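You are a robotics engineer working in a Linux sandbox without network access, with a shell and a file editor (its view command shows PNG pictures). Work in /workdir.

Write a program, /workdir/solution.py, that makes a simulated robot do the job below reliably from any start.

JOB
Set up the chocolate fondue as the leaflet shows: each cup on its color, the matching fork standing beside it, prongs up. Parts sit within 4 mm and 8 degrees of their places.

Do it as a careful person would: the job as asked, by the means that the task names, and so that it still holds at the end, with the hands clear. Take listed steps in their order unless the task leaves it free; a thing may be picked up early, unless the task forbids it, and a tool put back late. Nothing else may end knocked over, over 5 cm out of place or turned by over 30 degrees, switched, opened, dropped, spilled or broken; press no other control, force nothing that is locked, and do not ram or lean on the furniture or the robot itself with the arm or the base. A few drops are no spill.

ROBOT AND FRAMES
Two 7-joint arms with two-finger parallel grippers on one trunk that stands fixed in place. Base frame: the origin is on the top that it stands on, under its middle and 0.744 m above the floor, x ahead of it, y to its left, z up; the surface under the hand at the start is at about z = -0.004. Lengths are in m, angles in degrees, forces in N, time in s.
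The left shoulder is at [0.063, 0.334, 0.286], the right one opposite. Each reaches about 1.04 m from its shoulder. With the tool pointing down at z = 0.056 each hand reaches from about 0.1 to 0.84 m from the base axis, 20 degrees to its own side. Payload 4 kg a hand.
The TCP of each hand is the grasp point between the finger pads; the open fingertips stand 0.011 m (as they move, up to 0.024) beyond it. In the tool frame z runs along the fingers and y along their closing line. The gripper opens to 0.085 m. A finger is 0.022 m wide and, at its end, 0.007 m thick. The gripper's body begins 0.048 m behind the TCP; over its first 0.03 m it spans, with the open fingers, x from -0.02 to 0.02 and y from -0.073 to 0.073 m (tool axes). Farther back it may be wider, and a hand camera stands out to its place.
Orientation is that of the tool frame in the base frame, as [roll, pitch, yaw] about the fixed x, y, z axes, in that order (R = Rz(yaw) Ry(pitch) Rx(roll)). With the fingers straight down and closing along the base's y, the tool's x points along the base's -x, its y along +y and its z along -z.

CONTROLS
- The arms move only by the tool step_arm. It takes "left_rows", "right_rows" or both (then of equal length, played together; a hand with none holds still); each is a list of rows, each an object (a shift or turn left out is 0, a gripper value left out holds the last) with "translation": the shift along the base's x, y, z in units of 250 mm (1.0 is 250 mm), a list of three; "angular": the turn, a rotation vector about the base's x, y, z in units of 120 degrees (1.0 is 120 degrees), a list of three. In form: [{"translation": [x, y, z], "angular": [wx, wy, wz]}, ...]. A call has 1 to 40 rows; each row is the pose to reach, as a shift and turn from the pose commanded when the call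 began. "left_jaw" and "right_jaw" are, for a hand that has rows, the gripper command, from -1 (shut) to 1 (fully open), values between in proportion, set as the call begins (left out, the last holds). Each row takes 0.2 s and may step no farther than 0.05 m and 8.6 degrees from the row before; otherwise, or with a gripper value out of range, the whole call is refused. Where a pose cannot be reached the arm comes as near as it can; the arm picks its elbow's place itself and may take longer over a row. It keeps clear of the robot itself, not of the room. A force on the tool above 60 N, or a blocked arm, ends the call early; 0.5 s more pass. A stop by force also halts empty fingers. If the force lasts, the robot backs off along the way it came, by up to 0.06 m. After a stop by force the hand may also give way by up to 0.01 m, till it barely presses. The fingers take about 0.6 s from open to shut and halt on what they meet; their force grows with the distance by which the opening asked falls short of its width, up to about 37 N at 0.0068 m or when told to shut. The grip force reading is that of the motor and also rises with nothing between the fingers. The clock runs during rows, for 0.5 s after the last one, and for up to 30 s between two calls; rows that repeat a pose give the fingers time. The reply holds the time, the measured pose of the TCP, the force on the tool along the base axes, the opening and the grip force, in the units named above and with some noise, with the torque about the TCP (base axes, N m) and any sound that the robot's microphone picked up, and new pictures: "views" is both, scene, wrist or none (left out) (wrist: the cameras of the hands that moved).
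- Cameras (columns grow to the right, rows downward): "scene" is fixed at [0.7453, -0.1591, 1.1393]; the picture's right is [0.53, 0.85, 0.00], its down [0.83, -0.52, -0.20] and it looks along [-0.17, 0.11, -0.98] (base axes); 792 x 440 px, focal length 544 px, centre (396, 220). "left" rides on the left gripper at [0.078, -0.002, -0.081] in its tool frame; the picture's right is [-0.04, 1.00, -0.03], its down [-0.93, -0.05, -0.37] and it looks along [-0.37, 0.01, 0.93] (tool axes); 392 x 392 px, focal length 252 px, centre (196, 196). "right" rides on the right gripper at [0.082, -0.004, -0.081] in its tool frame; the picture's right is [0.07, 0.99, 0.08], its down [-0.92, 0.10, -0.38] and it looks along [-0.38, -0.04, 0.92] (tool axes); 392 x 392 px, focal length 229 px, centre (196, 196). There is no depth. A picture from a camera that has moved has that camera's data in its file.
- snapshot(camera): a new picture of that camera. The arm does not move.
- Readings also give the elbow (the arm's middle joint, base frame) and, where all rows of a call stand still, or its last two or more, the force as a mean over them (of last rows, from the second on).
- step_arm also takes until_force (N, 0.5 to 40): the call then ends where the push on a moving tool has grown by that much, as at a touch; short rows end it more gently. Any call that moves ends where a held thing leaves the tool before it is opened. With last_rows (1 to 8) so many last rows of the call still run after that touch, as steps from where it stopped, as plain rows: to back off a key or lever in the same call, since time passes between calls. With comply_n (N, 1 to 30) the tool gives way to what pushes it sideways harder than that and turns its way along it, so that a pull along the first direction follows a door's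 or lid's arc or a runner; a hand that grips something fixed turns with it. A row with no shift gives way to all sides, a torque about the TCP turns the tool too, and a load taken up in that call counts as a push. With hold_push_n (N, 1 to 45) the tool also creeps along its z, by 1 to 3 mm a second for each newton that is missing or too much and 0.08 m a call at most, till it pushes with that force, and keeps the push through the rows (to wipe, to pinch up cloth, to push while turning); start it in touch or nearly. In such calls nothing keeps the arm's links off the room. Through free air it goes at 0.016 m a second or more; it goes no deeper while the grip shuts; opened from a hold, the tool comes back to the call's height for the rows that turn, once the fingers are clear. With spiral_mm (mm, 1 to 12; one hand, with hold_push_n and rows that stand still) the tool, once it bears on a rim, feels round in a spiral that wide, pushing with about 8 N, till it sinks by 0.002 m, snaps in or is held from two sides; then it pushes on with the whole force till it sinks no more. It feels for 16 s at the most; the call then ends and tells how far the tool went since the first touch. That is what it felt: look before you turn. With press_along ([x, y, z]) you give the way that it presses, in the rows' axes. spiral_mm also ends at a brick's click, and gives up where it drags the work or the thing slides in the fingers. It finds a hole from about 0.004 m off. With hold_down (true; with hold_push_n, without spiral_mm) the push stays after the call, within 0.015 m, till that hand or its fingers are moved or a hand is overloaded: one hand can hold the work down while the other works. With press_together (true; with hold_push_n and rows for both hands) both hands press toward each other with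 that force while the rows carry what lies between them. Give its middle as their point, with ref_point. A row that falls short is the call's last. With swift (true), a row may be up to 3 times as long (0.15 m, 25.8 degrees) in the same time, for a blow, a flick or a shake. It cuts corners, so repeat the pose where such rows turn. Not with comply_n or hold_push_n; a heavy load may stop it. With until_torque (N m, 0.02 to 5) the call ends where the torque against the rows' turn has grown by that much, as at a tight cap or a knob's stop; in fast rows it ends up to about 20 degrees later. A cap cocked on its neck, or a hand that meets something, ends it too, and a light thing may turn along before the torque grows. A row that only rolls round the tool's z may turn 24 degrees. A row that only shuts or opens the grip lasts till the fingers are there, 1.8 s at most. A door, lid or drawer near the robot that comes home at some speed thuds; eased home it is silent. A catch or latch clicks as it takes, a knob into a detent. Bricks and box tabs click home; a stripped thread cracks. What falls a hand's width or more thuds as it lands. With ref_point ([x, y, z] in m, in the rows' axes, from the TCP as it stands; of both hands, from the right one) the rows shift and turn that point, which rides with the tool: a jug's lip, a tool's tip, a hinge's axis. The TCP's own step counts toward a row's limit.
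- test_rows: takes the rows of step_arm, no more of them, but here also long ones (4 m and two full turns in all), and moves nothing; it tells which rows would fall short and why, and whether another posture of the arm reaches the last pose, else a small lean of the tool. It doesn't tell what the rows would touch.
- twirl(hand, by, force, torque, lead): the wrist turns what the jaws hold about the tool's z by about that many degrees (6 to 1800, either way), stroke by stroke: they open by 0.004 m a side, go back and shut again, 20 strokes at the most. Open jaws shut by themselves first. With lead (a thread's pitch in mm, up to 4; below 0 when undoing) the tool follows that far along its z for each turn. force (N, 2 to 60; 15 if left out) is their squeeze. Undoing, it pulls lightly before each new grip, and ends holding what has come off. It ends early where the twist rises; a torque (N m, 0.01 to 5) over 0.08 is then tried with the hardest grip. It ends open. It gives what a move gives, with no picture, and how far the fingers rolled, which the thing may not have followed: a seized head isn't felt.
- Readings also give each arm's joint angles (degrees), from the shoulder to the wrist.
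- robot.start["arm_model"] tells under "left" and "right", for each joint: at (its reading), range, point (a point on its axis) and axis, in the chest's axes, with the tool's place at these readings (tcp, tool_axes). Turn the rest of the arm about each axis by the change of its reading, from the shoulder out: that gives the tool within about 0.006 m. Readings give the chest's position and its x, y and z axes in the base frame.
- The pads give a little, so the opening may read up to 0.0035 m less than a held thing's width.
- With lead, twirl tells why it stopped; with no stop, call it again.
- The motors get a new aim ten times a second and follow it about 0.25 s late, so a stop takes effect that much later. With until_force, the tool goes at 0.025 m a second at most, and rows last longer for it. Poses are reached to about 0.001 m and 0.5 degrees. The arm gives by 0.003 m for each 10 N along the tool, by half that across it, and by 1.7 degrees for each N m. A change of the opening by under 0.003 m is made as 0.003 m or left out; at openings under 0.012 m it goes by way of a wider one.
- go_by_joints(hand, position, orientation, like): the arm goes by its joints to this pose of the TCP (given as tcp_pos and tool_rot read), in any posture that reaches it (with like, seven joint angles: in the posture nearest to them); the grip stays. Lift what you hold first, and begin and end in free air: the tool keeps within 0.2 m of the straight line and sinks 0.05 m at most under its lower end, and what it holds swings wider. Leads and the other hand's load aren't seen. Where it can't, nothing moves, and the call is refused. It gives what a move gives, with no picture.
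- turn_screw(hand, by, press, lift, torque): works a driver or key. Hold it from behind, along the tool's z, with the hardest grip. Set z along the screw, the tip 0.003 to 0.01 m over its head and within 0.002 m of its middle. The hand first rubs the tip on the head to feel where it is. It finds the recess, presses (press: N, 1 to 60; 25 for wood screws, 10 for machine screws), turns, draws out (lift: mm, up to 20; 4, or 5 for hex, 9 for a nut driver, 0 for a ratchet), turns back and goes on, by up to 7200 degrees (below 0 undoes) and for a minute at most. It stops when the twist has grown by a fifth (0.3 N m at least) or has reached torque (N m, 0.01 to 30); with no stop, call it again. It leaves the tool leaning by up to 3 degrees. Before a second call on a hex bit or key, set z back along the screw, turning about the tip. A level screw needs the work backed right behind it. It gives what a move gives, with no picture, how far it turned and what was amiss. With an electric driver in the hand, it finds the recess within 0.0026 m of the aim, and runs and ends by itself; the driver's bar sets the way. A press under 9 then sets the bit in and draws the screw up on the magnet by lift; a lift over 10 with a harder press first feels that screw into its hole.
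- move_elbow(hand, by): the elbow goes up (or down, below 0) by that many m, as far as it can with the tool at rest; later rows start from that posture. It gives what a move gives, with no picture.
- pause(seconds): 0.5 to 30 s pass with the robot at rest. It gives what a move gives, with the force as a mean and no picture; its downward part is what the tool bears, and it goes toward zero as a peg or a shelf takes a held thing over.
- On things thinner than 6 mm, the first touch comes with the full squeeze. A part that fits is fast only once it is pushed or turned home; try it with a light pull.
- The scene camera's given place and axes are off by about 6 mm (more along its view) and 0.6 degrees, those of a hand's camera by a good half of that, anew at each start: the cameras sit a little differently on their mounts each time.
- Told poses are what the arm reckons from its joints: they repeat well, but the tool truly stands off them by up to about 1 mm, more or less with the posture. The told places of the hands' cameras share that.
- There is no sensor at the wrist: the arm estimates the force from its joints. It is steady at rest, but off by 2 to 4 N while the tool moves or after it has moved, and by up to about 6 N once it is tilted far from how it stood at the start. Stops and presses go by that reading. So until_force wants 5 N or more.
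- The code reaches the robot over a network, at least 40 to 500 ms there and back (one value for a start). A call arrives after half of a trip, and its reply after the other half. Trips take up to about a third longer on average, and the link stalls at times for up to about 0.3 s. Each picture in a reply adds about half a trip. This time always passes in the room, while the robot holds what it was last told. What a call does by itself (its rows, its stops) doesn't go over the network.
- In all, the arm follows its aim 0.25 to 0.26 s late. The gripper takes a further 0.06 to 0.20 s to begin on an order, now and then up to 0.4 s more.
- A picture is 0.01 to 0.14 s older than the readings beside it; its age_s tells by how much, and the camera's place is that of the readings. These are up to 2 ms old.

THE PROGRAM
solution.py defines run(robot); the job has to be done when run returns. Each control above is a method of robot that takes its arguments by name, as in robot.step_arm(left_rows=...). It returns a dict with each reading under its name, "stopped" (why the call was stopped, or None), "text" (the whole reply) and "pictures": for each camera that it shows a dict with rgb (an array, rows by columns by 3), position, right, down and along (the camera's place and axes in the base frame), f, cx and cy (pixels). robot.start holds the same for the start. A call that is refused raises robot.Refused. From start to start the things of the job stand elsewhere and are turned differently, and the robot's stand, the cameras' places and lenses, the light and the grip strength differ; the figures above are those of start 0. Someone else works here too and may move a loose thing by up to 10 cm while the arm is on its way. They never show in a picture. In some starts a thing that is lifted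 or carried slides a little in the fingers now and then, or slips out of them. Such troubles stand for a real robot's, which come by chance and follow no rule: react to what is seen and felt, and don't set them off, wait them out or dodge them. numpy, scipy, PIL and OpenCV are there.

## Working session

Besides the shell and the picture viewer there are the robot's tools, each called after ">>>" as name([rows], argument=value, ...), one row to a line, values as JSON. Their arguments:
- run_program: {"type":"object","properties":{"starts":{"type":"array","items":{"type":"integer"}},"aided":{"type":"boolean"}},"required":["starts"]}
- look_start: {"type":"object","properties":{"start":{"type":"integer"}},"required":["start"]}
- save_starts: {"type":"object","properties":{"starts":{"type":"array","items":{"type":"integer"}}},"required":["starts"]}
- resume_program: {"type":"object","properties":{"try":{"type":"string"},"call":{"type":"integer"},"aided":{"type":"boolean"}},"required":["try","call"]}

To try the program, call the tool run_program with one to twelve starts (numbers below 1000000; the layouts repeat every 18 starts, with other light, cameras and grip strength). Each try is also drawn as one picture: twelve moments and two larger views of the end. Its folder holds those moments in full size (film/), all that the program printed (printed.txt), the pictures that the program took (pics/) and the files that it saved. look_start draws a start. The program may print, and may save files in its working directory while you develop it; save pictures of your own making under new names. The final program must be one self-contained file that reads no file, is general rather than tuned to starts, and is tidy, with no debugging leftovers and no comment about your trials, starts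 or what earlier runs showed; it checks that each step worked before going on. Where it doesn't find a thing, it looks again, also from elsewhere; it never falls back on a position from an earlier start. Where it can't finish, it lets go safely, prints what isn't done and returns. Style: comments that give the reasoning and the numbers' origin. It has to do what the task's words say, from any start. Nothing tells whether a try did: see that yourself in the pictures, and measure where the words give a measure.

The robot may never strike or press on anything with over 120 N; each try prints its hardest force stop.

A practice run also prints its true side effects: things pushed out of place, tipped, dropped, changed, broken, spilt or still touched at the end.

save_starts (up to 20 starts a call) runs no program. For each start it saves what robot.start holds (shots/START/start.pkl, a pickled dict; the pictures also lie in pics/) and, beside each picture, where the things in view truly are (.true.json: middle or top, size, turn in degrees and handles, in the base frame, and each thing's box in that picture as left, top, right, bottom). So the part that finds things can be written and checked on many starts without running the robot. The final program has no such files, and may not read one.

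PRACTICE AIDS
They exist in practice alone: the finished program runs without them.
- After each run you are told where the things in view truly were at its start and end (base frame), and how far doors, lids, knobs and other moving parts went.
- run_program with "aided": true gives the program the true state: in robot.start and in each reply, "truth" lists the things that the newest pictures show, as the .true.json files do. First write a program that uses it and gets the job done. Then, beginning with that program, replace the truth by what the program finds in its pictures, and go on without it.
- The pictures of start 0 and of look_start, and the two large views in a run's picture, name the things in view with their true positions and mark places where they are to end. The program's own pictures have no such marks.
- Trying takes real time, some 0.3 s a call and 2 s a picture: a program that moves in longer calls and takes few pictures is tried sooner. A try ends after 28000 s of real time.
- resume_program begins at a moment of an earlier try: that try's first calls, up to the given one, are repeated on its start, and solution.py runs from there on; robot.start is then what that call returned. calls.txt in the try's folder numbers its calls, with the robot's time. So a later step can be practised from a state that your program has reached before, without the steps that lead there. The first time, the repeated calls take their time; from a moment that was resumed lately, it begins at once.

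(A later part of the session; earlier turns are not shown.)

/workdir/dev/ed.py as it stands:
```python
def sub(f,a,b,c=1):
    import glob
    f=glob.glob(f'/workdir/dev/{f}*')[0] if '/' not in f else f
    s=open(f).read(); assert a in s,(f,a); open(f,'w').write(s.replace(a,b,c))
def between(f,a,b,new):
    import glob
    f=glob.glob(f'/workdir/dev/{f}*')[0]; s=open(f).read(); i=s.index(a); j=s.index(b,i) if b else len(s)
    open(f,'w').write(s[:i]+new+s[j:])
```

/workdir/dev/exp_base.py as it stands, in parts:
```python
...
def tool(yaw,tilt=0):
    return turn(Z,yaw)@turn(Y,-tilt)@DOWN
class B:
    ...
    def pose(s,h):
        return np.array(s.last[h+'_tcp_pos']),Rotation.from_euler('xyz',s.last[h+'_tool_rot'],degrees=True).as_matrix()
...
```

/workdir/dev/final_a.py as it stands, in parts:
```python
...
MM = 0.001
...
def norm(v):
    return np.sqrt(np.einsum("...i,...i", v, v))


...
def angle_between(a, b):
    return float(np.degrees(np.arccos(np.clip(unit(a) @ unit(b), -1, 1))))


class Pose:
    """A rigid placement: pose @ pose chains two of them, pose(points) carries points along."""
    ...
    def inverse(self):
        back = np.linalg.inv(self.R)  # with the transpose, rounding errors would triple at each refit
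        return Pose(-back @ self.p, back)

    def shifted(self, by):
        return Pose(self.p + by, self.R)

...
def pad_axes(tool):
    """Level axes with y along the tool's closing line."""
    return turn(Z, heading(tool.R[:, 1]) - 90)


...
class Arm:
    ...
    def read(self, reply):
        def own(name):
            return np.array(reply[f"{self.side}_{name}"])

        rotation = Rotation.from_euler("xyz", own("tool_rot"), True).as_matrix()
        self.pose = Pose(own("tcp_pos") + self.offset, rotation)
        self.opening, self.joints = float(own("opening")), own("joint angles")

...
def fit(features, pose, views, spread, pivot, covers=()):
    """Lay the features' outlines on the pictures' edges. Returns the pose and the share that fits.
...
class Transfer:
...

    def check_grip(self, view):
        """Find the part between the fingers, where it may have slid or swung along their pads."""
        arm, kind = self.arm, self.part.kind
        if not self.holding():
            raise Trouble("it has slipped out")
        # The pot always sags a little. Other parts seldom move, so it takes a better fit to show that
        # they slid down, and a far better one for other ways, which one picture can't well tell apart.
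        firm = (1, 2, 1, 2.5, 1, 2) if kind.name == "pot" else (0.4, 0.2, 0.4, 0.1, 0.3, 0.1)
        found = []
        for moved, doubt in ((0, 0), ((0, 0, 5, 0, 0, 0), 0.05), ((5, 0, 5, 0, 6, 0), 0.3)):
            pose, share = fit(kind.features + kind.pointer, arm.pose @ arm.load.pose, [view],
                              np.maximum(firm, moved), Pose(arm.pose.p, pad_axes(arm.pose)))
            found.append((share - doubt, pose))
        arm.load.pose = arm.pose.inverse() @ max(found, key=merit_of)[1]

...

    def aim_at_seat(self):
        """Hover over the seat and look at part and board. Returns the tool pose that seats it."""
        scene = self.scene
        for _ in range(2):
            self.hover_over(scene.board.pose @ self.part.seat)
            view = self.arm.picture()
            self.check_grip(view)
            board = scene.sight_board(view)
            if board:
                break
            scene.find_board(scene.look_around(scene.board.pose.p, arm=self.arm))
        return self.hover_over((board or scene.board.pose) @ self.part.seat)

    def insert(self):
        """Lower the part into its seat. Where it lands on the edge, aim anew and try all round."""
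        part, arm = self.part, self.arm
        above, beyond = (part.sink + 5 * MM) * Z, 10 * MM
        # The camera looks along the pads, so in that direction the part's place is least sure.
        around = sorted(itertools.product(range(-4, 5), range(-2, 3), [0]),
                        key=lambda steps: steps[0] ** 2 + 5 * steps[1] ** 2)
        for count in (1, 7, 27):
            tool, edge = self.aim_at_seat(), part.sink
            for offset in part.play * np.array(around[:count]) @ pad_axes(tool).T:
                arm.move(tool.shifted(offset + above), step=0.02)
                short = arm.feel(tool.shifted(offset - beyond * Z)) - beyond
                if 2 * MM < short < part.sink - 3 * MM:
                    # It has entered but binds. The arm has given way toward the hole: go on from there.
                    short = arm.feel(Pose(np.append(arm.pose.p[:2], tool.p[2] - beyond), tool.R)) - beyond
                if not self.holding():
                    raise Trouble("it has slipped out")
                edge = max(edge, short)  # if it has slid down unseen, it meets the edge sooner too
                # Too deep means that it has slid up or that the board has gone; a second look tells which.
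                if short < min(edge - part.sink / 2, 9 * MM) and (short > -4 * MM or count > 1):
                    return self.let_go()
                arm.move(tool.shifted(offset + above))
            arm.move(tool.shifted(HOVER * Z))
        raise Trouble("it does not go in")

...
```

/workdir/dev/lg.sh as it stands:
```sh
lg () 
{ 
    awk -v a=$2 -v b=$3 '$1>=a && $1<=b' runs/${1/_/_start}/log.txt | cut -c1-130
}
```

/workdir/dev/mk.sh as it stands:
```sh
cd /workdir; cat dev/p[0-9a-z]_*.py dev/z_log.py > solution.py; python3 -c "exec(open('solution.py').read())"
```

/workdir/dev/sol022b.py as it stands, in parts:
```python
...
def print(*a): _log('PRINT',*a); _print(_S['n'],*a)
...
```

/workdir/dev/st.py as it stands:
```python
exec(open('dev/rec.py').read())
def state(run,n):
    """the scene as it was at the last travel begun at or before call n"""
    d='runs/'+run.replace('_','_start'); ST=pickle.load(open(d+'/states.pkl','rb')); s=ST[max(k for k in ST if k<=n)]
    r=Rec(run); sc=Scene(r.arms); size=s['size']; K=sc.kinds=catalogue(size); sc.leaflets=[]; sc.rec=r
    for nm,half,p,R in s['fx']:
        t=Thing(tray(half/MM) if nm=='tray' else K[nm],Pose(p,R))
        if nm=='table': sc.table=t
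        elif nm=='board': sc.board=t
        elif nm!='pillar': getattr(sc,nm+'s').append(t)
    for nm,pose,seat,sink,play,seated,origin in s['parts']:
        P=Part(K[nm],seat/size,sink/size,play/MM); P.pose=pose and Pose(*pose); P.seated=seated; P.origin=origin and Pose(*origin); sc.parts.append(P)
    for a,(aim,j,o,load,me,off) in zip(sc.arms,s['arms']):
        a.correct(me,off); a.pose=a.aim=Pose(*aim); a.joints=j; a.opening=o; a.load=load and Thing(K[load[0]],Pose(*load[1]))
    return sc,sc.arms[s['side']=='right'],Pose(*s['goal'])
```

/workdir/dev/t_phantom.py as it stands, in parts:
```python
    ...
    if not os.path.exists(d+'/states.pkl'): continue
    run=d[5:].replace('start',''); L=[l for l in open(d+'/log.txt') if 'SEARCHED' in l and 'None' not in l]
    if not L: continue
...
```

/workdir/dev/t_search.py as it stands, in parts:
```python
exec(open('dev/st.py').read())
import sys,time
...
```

```bash
cd /workdir && . dev/lg.sh; sq(){ awk '/feel left/{printf "%s ",$5; f=1; next} {if(f)print ""; f=0; print}'; }; lg 035_122 525 760 | sq | grep -v -E "find|inspect|tray" | head -60; grep -n "def pad_axes" -A8 dev/p*.py
```

```text
10.8 
 528  1004 TAKE red fork right [ 0.555 -0.217  0.006] tilt 28
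 535  1023   fit take 0.80 v1 [-0.2  0.2  0. ] [-0.   0.  -0.4]
 535  1023   fit take 0.83 v1 [ 0.  -0.1  0. ] [-0.   0.   0.4]
-0.2 
 538  1029   shut 0.0112 36.5
 539  1030   took 0.0112
 546  1044   fit check_grip 0.73 v1 [ 0.   0.1 -0.2] [-0.1 -0.   0. ]
 546  1044   fit check_grip 0.75 v1 [0.  0.1 3.4] [-0.1 -0.1  0. ]
 546  1044   fit check_grip 0.75 v1 [-0.2  0.1 -2.2] [-0.  -7.7  0. ]
 546  1044     grip 0.0112 
 546  1044   fit fit_board 0.48 v1 [-0.4 -0.  -0.1] [0. 0. 0.]
26.9 
 551  1049   fit check_grip 0.65 v1 [ 0.2 -0.2 -0. ] [ 0. -0. -0.]
 551  1049   fit check_grip 0.71 v1 [ 0.2 -0.3  3.6] [ 0.  -0.1 -0. ]
 551  1049   fit check_grip 0.80 v1 [ 9.  0. -1.] [ 0.  -3.8  0. ]
 551  1049     grip 0.0112 
 551  1049   fit fit_board 0.50 v1 [-0.2 -0.  -0. ] [0. 0. 0.]
30.4 30.3 30.6 30.4 30.3 30.8 30.6 
 574  1074   fit check_grip 0.75 v1 [ 0.2 -0.3 -0.1] [-0.1 -0.  -0. ]
 574  1074   fit check_grip 0.76 v1 [ 0.2 -0.3 -0.1] [-0.1 -0.1 -0. ]
 574  1074   fit check_grip 0.79 v1 [ 4.1 -0.2 -3.2] [-0.  -3.7 -0. ]
 574  1074     grip 0.0112 
 574  1074   fit fit_board 0.51 v1 [-0.3 -0.1 -0.1] [0. 0. 0.]
31.3 31.5 31.7 31.4 31.3 31.4 31.5 31.4 31.4 31.4 31.5 31.1 31.0 31.0 31.6 31.5 31.6 31.0 31.4 31.5 31.4 30.9 31.5 31.6 31.5 31.1 31.3 
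 656  1162 SET_DOWN [ 0.595 -0.211  0.006]
 663  1176   fit check_grip 0.80 v1 [-0.4  0.1  0.1] [ 0.   0.1 -0.1]
 663  1176   fit check_grip 0.80 v1 [-0.3  0.1  1.2] [ 0.   0.1 -0.1]
 663  1176   fit check_grip 0.84 v1 [-3.   0.3 -5. ] [ 0.  -0.8 -0.1]
 663  1176     grip 0.0112 
6.4 
 667  1183 PRINT red fork: it does not go in
 699  1234 FIND_BOARD
 699  1234   fit fit_board 0.63 v6 [-0.2 -0.1  0. ] [0.  0.  0.1]
 699  1234   fit fit_board 0.63 v6 [0. 0. 0.] [ 0.  0. -0.]
 699  1234   fit fit_board 0.62 v6 [ -3.9 -11.3   0. ] [0.  0.  0.3]
 699  1234   fit fit_board 0.63 v6 [0.  0.1 0. ] [0. 0. 0.]
 699  1234 SEARCH red fork
 709  1267 SEARCHED red fork [ 0.559 -0.217  0.006] 
 720  1288 FIND_BOARD
 720  1288   fit fit_board 0.64 v3 [-0.1  0.1  0. ] [ 0.   0.  -0.1]
 720  1288   fit fit_board 0.64 v3 [-0. -0.  0.] [0. 0. 0.]
 720  1288   fit fit_board 0.59 v3 [ 8.3 -4.9  0. ] [ 0.   0.  -2.6]
 720  1288   fit fit_board 0.63 v3 [ 0.2 -0.   0. ] [ 0.   0.  -0.1]
 720  1288 TAKE red fork left [ 0.559 -0.217  0.006] tilt 45
 725  1305   fit take 0.73 v1 [-0.1 -0.7 -0. ] [-0.   0.  -0.9]
 725  1305   fit take 0.83 v1 [ 0.  -0.1  0. ] [-0.   0.   0.5]
0.1 
 728  1312   shut 0.0112 36.8
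 729  1314   took 0.0112
 735  1326   fit check_grip 0.77 v1 [ 0.1 -0.1  0.3] [-0.  -0.1 -0. ]
 735  1326   fit check_grip 0.78 v1 [ 0.1 -0.1  0.4] [-0.  -0.1 -0. ]
 735  1326   fit check_grip 0.77 v1 [-0.3 -0.1  0.2] [-0.  -0.5 -0. ]
 735  1326     grip 0.0112 
 735  1326   fit fit_board 0.38 v1 [-0.6  0.2 -0.1] [0. 0. 0.]
10.2 
 740  1334 ALIGN blue fork
 741  1336   shut 0.0253 0.1
 745  1342   fit align_prongs 0.39 v1 [-0.1  0.2  0.1] [-0.2  0.1  0. ]
 745  1342   fit align_prongs 0.50 v1 [0.  0.1 0.1] [ 0.2 -0.3  0. ]
dev/p4_arm.py:12:def pad_axes(tool):
dev/p4_arm.py-13-    """Level axes with y along the tool's closing line."""
dev/p4_arm.py-14-    return turn(Z, heading(tool.R[:, 1]) - 90)
dev/p4_arm.py-15-
dev/p4_arm.py-16-
dev/p4_arm.py-17-def stacked(poses):
dev/p4_arm.py-18-    return np.array([pose.p for pose in poses]), np.array([pose.R for pose in poses])
dev/p4_arm.py-19-
dev/p4_arm.py-20-
```

```bash
cd /workdir && cat > dev/t_swing.py <<'E'
exec(open('dev/st.py').read())
import sys
for d in sorted(glob.glob(f'runs/{sys.argv[1]}_*')):
    run=d[5:].replace('start',''); L=[l.split() for l in open(d+'/log.txt') if l.split() and l.split()[0].isdigit()]
    idx=[i for i,l in enumerate(L) if l[2] in('TAKE','ALIGN')]
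    for a,b in zip(idx,idx[1:]):
        S=L[a:b]
        if S[0][2]!='TAKE' or not('fork' in S[0] or 'post' in S[0]): continue
        g=[int(l[0]) for l in S if l[2]=='grip']
        if not g: continue
        sd=[int(l[0]) for l in S if l[2]=='SET_DOWN']
        F=[(int(l[0]),float(l[4])) for l in S if l[2]=='feel' and g[0]<int(l[0])<(sd+[9999])[0]]
        if not F: continue
        sc,arm,goal=state(run,g[0]-1)
        if not arm.load: continue
        kind,load=arm.load.kind,arm.load.pose; view=sc.rec.view(g[0]); tool=view.tool; nominal=tool@load
        part=min([p for p in sc.parts if p.kind is kind],key=lambda p:norm(sc.board.pose(p.seat.p)-nominal.p))
        arm.read(sc.rec.R[F[-1][0]][2]); true=(tool(arm.pose.inverse()(sc.board.pose(part.seat.p)))-nominal.p)@pad_axes(tool)
        miss=F[0][1]>20; felt=(F[0][1]-10)*MM-part.sink if miss else 0
        out=[]
        for n in g[:2]:
            view=sc.rec.view(n); tool=view.tool; nominal=tool@load; start=nominal.shifted(-felt*Z); firm=(0.4, 0.2, 0.4, 0.1, 0.3, 0.1)
            s0=fit(kind.features+kind.pointer,start,[view],firm,Pose(tool.p,pad_axes(tool)))[1]
            for mv in ((0,0,0,0,5,0),(4,0,0,0,5,0)):
                p,s=fit(kind.features+kind.pointer,start,[view],np.maximum(firm,mv),Pose(tool.p,pad_axes(tool)))
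                out.append('%5.1f (%+.2f)'%(((p.p-nominal.p)@pad_axes(tool))[0]/MM,s-s0))
        print('MISS' if miss else 'ok  ',run,g[0],kind.sort,'tilt%3.0f'%angle_between(tool.axis,-Z),'n',len(F),'felt %.1f'%(felt/MM),'true %5.1f'%(true[0]/MM) if F[-1][1]<20 else 'true   nan','|',*out)
E
export OMP_NUM_THREADS=1; python3 dev/t_swing.py 035 > /tmp/a 2>&1 & python3 dev/t_swing.py 029 > /tmp/b 2>&1; wait; python3 dev/t_swing.py 022 > /tmp/c 2>&1 & python3 dev/t_swing.py 026 > /tmp/d 2>&1; wait; cat /tmp/[abcd] | grep -v "^ok"; python3 - <<'E'
import numpy as np,re
for sort in('fork','post'):
    R=np.array([[float(x) for x in re.findall(r'[-+]?\d+\.\d+',l[l.index('true'):])][:5] for f in 'abcd' for l in open('/tmp/'+f) if l.startswith('ok') and sort in l])
    print(sort,len(R),'true sd',R[:,0].std().round(2))
    for c in(1,3): print('  est pct',np.percentile(np.abs(R[:,c]),[50,80,90,95,99]).round(1),'gain pct',np.percentile(R[:,c+1],[50,80,90,95,99]).round(2),'bad accepted',[(t,int(((np.abs(R[:,c])>1.2)&(R[:,c+1]>t)).sum())) for t in(0,.02,.05,.1)])
E
```

```text
MISS 035_122 453 fork tilt 70 n 6 felt -0.3 true  -2.4 |   0.2 (+0.01)  -1.7 (+0.03)   2.0 (-0.01)   0.2 (+0.02)
MISS 035_122 515 fork tilt 62 n 3 felt 0.7 true   1.8 |   2.6 (+0.00)   3.2 (-0.01)   2.7 (-0.03)   2.7 (-0.00)
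MISS 035_122 546 fork tilt 62 n 35 felt -0.2 true   nan |   6.0 (+0.04)   5.5 (+0.05)   7.5 (+0.16)  10.7 (+0.18)
MISS 035_123 463 fork tilt 70 n 24 felt -0.8 true  -2.8 |  -3.9 (+0.10)  -3.7 (+0.08)  -4.0 (+0.04)  -3.8 (+0.10)
MISS 035_126 421 fork tilt 80 n 4 felt -0.3 true  -1.7 |  -1.6 (+0.02)  -1.3 (+0.02)  -2.1 (+0.02)  -2.0 (+0.03)
MISS 035_126 498 fork tilt 50 n 24 felt 2.0 true  -2.6 |  -5.1 (+0.13)  -5.1 (+0.13)  -6.3 (+0.19)  -6.3 (+0.15)
MISS 035_129 401 fork tilt 50 n 4 felt -1.6 true  -0.4 |  -1.6 (+0.05)  -2.0 (+0.07)  -1.5 (+0.04)  -1.6 (+0.08)
MISS 035_129 581 fork tilt 80 n 25 felt 0.5 true  -3.6 |  -0.6 (-0.02)  -0.6 (-0.01)   0.8 (-0.01)   0.5 (-0.01)
MISS 029_108 420 fork tilt 80 n 4 felt -3.6 true  -1.9 |  -0.1 (-0.00)   0.4 (-0.02)  -0.5 (-0.00)  -0.2 (+0.01)
MISS 029_108 589 fork tilt 70 n 6 felt -4.7 true  -3.0 |  -2.4 (+0.07)  -1.6 (+0.14)  -2.3 (+0.06)  -1.8 (+0.12)
MISS 022_69 449 fork tilt 70 n 6 felt -3.6 true  -2.8 |  -1.6 (-0.00)  -0.8 (+0.09)  -1.8 (+0.02)  -1.1 (+0.12)
MISS 026_103 334 post tilt 40 n 32 felt -3.1 true  -1.0 |  -9.7 (+0.03) -10.0 (+0.03)  -1.3 (-0.00)  -1.2 (-0.00)
MISS 026_93 441 fork tilt 50 n 6 felt -4.6 true  -2.4 |  -3.4 (+0.03)  -3.2 (+0.12)  -3.2 (+0.11)  -3.1 (+0.10)
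MISS 026_93 598 fork tilt 40 n 4 felt -4.1 true  -1.7 |   1.9 (+0.00)   2.0 (-0.01)  -9.3 (+0.05)  -9.2 (+0.08)
MISS 026_95 353 post tilt 70 n 8 felt -4.1 true   1.9 |   3.2 (+0.06)   3.4 (+0.12)   2.9 (+0.15)   3.1 (+0.15)
MISS 026_95 620 fork tilt 45 n 35 felt 4.1 true   nan |  -4.1 (-0.03)   5.8 (+0.11)   7.8 (+0.00)  10.4 (+0.07)
MISS 026_99 590 fork tilt 56 n 3 felt -2.0 true   2.8 |  -2.8 (+0.05)  -2.3 (+0.06)  -1.3 (+0.00)  -0.0 (-0.01)
MISS 026_99 930 fork tilt 56 n 5 felt -3.3 true   1.9 | -10.8 (+0.09) -20.0 (+0.07)  -9.4 (+0.07) -16.6 (+0.04)
fork 225 true sd 0.68
  est pct [0.7 2.2 5.  6.1 8.7] gain pct [0.   0.01 0.02 0.04 0.07] bad accepted [(0, 26), (0.02, 12), (0.05, 3), (0.1, 1)]
  est pct [ 0.7  1.9  4.   6.  10.2] gain pct [0.   0.02 0.03 0.05 0.08] bad accepted [(0, 26), (0.02, 11), (0.05, 5), (0.1, 0)]
post 162 true sd 0.61
  est pct [1.2 1.8 2.  2.4 2.9] gain pct [-0.    0.01  0.03  0.04  0.13] bad accepted [(0, 49), (0.02, 17), (0.05, 5), (0.1, 4)]
  est pct [1.3 1.8 2.1 2.3 2.9] gain pct [-0.    0.02  0.03  0.06  0.16] bad accepted [(0, 49), (0.02, 18), (0.05, 7), (0.1, 4)]
```

```bash
cd /workdir && cat > /tmp/e.py <<'E'
exec(open('dev/ed.py').read())
sub('pb','''    def check_grip(self, view):
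''','''    def check_grip(self, view, doubt=0.3):
''')
sub('pb','''        for moved, doubt in ((0, 0), ((0, 0, 5, 0, 0, 0), 0.05), ((5, 0, 5, 0, 6, 0), 0.3)):
''','''        for moved, handicap in ((0, 0), ((0, 0, 5, 0, 0, 0), 0.05), ((5, 0, 5, 0, 6, 0), doubt)):
''')
sub('pb','found.append((share - doubt, pose))','found.append((share - handicap, pose))')
sub('pb','def aim_at_seat(self):','def aim_at_seat(self, doubt):')
sub('pb','''            self.check_grip(view)
''','''            self.check_grip(view, doubt)
''')
sub('pb','''        for count in (1, 7, 27):
            tool, edge = self.aim_at_seat(), part.sink
''','''        # Each miss makes it likelier that the part has moved in the fingers.
        for count, doubt in ((1, 0.3), (7, 0.08), (27, 0.025)):
            tool, edge = self.aim_at_seat(doubt), part.sink
''')
E
python3 /tmp/e.py; sh dev/mk.sh; ls runs/036_start132 runs/036_start132/pics | head -14; ls runs/036_start132/pics | tail -4; head -c 400 runs/036_start132/pics/$(ls runs/036_start132/pics | grep json | tail -1); . dev/lg.sh; lg 035_122 172 240 | grep -v -E "find|inspect|tray|fit_board"; python3 - <<'E'
import glob,re
# how would the lower doubts have acted on the other parts' misses?
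for f in sorted(glob.glob('/workdir/runs/02[0-9]_*/log.txt')+glob.glob('/workdir/runs/035_*/log.txt')):
    cur=None;G=[]
    for l in open(f):
        if ' TAKE ' in l: cur=l.split('TAKE')[1].split('[')[0];G=[]
        if 'SET_DOWN' in l: cur=None
        if cur and 'fit check_grip' in l:
            G.append(l)
            if len(G)==6 and 'fork' not in cur and '_start60' not in f and '024_' not in f and '023_' not in f:
                s=[float(x.split()[4]) for x in G[3:]]; print(f[14:26],cur,s,G[-1][G[-1].index('['):].strip() if s[2]-.08>max(s[0],s[1]-.05) else '')
E
```

```text
runs/036_start132:
calls.txt
film
film.png
pics
printed.txt
solution.py

runs/036_start132/pics:
000_left.json
000_left.png
000_right.json
000_right.png
000_scene.json
695_right.json
695_right.png
698_right.json
698_right.png
{"position": [0.498, 0.0228, 0.3335], "right": [0.9713, 0.2352, 0.0355], "down": [0.1709, -0.7939, 0.5835], "along": [0.1654, -0.5607, -0.8113], "f": 257.6, "cx": 196.0, "cy": 196.0, "age_s": 0.122} 173   340 TAKE holder left [0.512 0.41  0.008] tilt 0
 178   350   fit take 0.72 v1 [ 0.4  0.  -0.1] [ 0.   0.  -0.5]
 180   356   feel left -0.3 [-0.3  0.4]
 181   358   shut 0.0435 36.5
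 182   359 STOPPED step_arm stopped in row 3 (left hand): the held thing left the tool; the commanded pose is now the measured one
 183   360   shut 0.06 0.1
 184   362 PRINT holder: stopped in row 3 (left hand): the held thing left the tool; the commanded pose is now the measured one
 212   402 FIND_BOARD
 212   402   fit sightings 0.66 v4 [ 0.1  0.  -0.9] [ 0.  0. -0.]
 212   402   fit sightings 0.66 v2 [ 0.2 -0.2 -0.2] [ 0.  0. -0.]
 212   402   fit sightings 0.69 v3 [ 0.3  0.  -0.9] [ 0.  0. -0.]
 212   402   fit sightings 0.28 v3 [ 0.2 -0.9  0.5] [ 0.  0. -0.]
 212   402 SEARCH holder
 223   453 SEARCHED holder [0.514 0.411 0.008] 
 234   475 FIND_BOARD
 238   485   fit marks 0.74 v1 [ 0.4  0.4 -0.6] [1.5 0.2 0.4]
021_start43/  pot left  [0.52, 0.45, 0.5] 
021_start66/  pot right  [0.69, 0.64, 0.7] 
026_start103  post right  [0.09, 0.09, 0.09] 
026_start95/  post left  [0.52, 0.59, 0.63] [-1.1 -0.2 -0.8] [ 0.  -2.7  0. ]
026_start97/  rest right  [0.45, 0.47, 0.44] 
027_start99/  post left  [0.81, 0.81, 0.81] 
029_start109  orange cup right  [0.5, 0.5, 0.52] 
029_start109  tea light left  [0.75, 0.75, 0.75] 
029_start114  post left  [0.71, 0.71, 0.71] 
035_start123  rest left  [0.27, 0.6, 0.6] 
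035_start129  post left  [0.48, 0.74, 0.7] 
```

```bash
cd /workdir && cat dev/p[0-9a-z]_*.py > solution.py && python3 -c "exec(open('solution.py').read())" && awk 'length>110' solution.py; diff dev/final_a.py solution.py; cp solution.py dev/final_b.py
```

```text
1478c1478
<     def check_grip(self, view):
---
>     def check_grip(self, view, doubt=0.3):
1487c1487
<         for moved, doubt in ((0, 0), ((0, 0, 5, 0, 0, 0), 0.05), ((5, 0, 5, 0, 6, 0), 0.3)):
---
>         for moved, handicap in ((0, 0), ((0, 0, 5, 0, 0, 0), 0.05), ((5, 0, 5, 0, 6, 0), doubt)):
1490c1490
<             found.append((share - doubt, pose))
---
>             found.append((share - handicap, pose))
1507c1507
<     def aim_at_seat(self):
---
>     def aim_at_seat(self, doubt):
1513c1513
<             self.check_grip(view)
---
>             self.check_grip(view, doubt)
1527,1528c1527,1529
<         for count in (1, 7, 27):
<             tool, edge = self.aim_at_seat(), part.sink
---
>         # Each miss makes it likelier that the part has moved in the fingers.
>         for count, doubt in ((1, 0.3), (7, 0.08), (27, 0.025)):
>             tool, edge = self.aim_at_seat(doubt), part.sink
```

```bash
cd /workdir && cmp solution.py dev/final_b.py && ls -d runs/03[6-9]*
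```

```text
runs/036_start132
runs/036_start133
```

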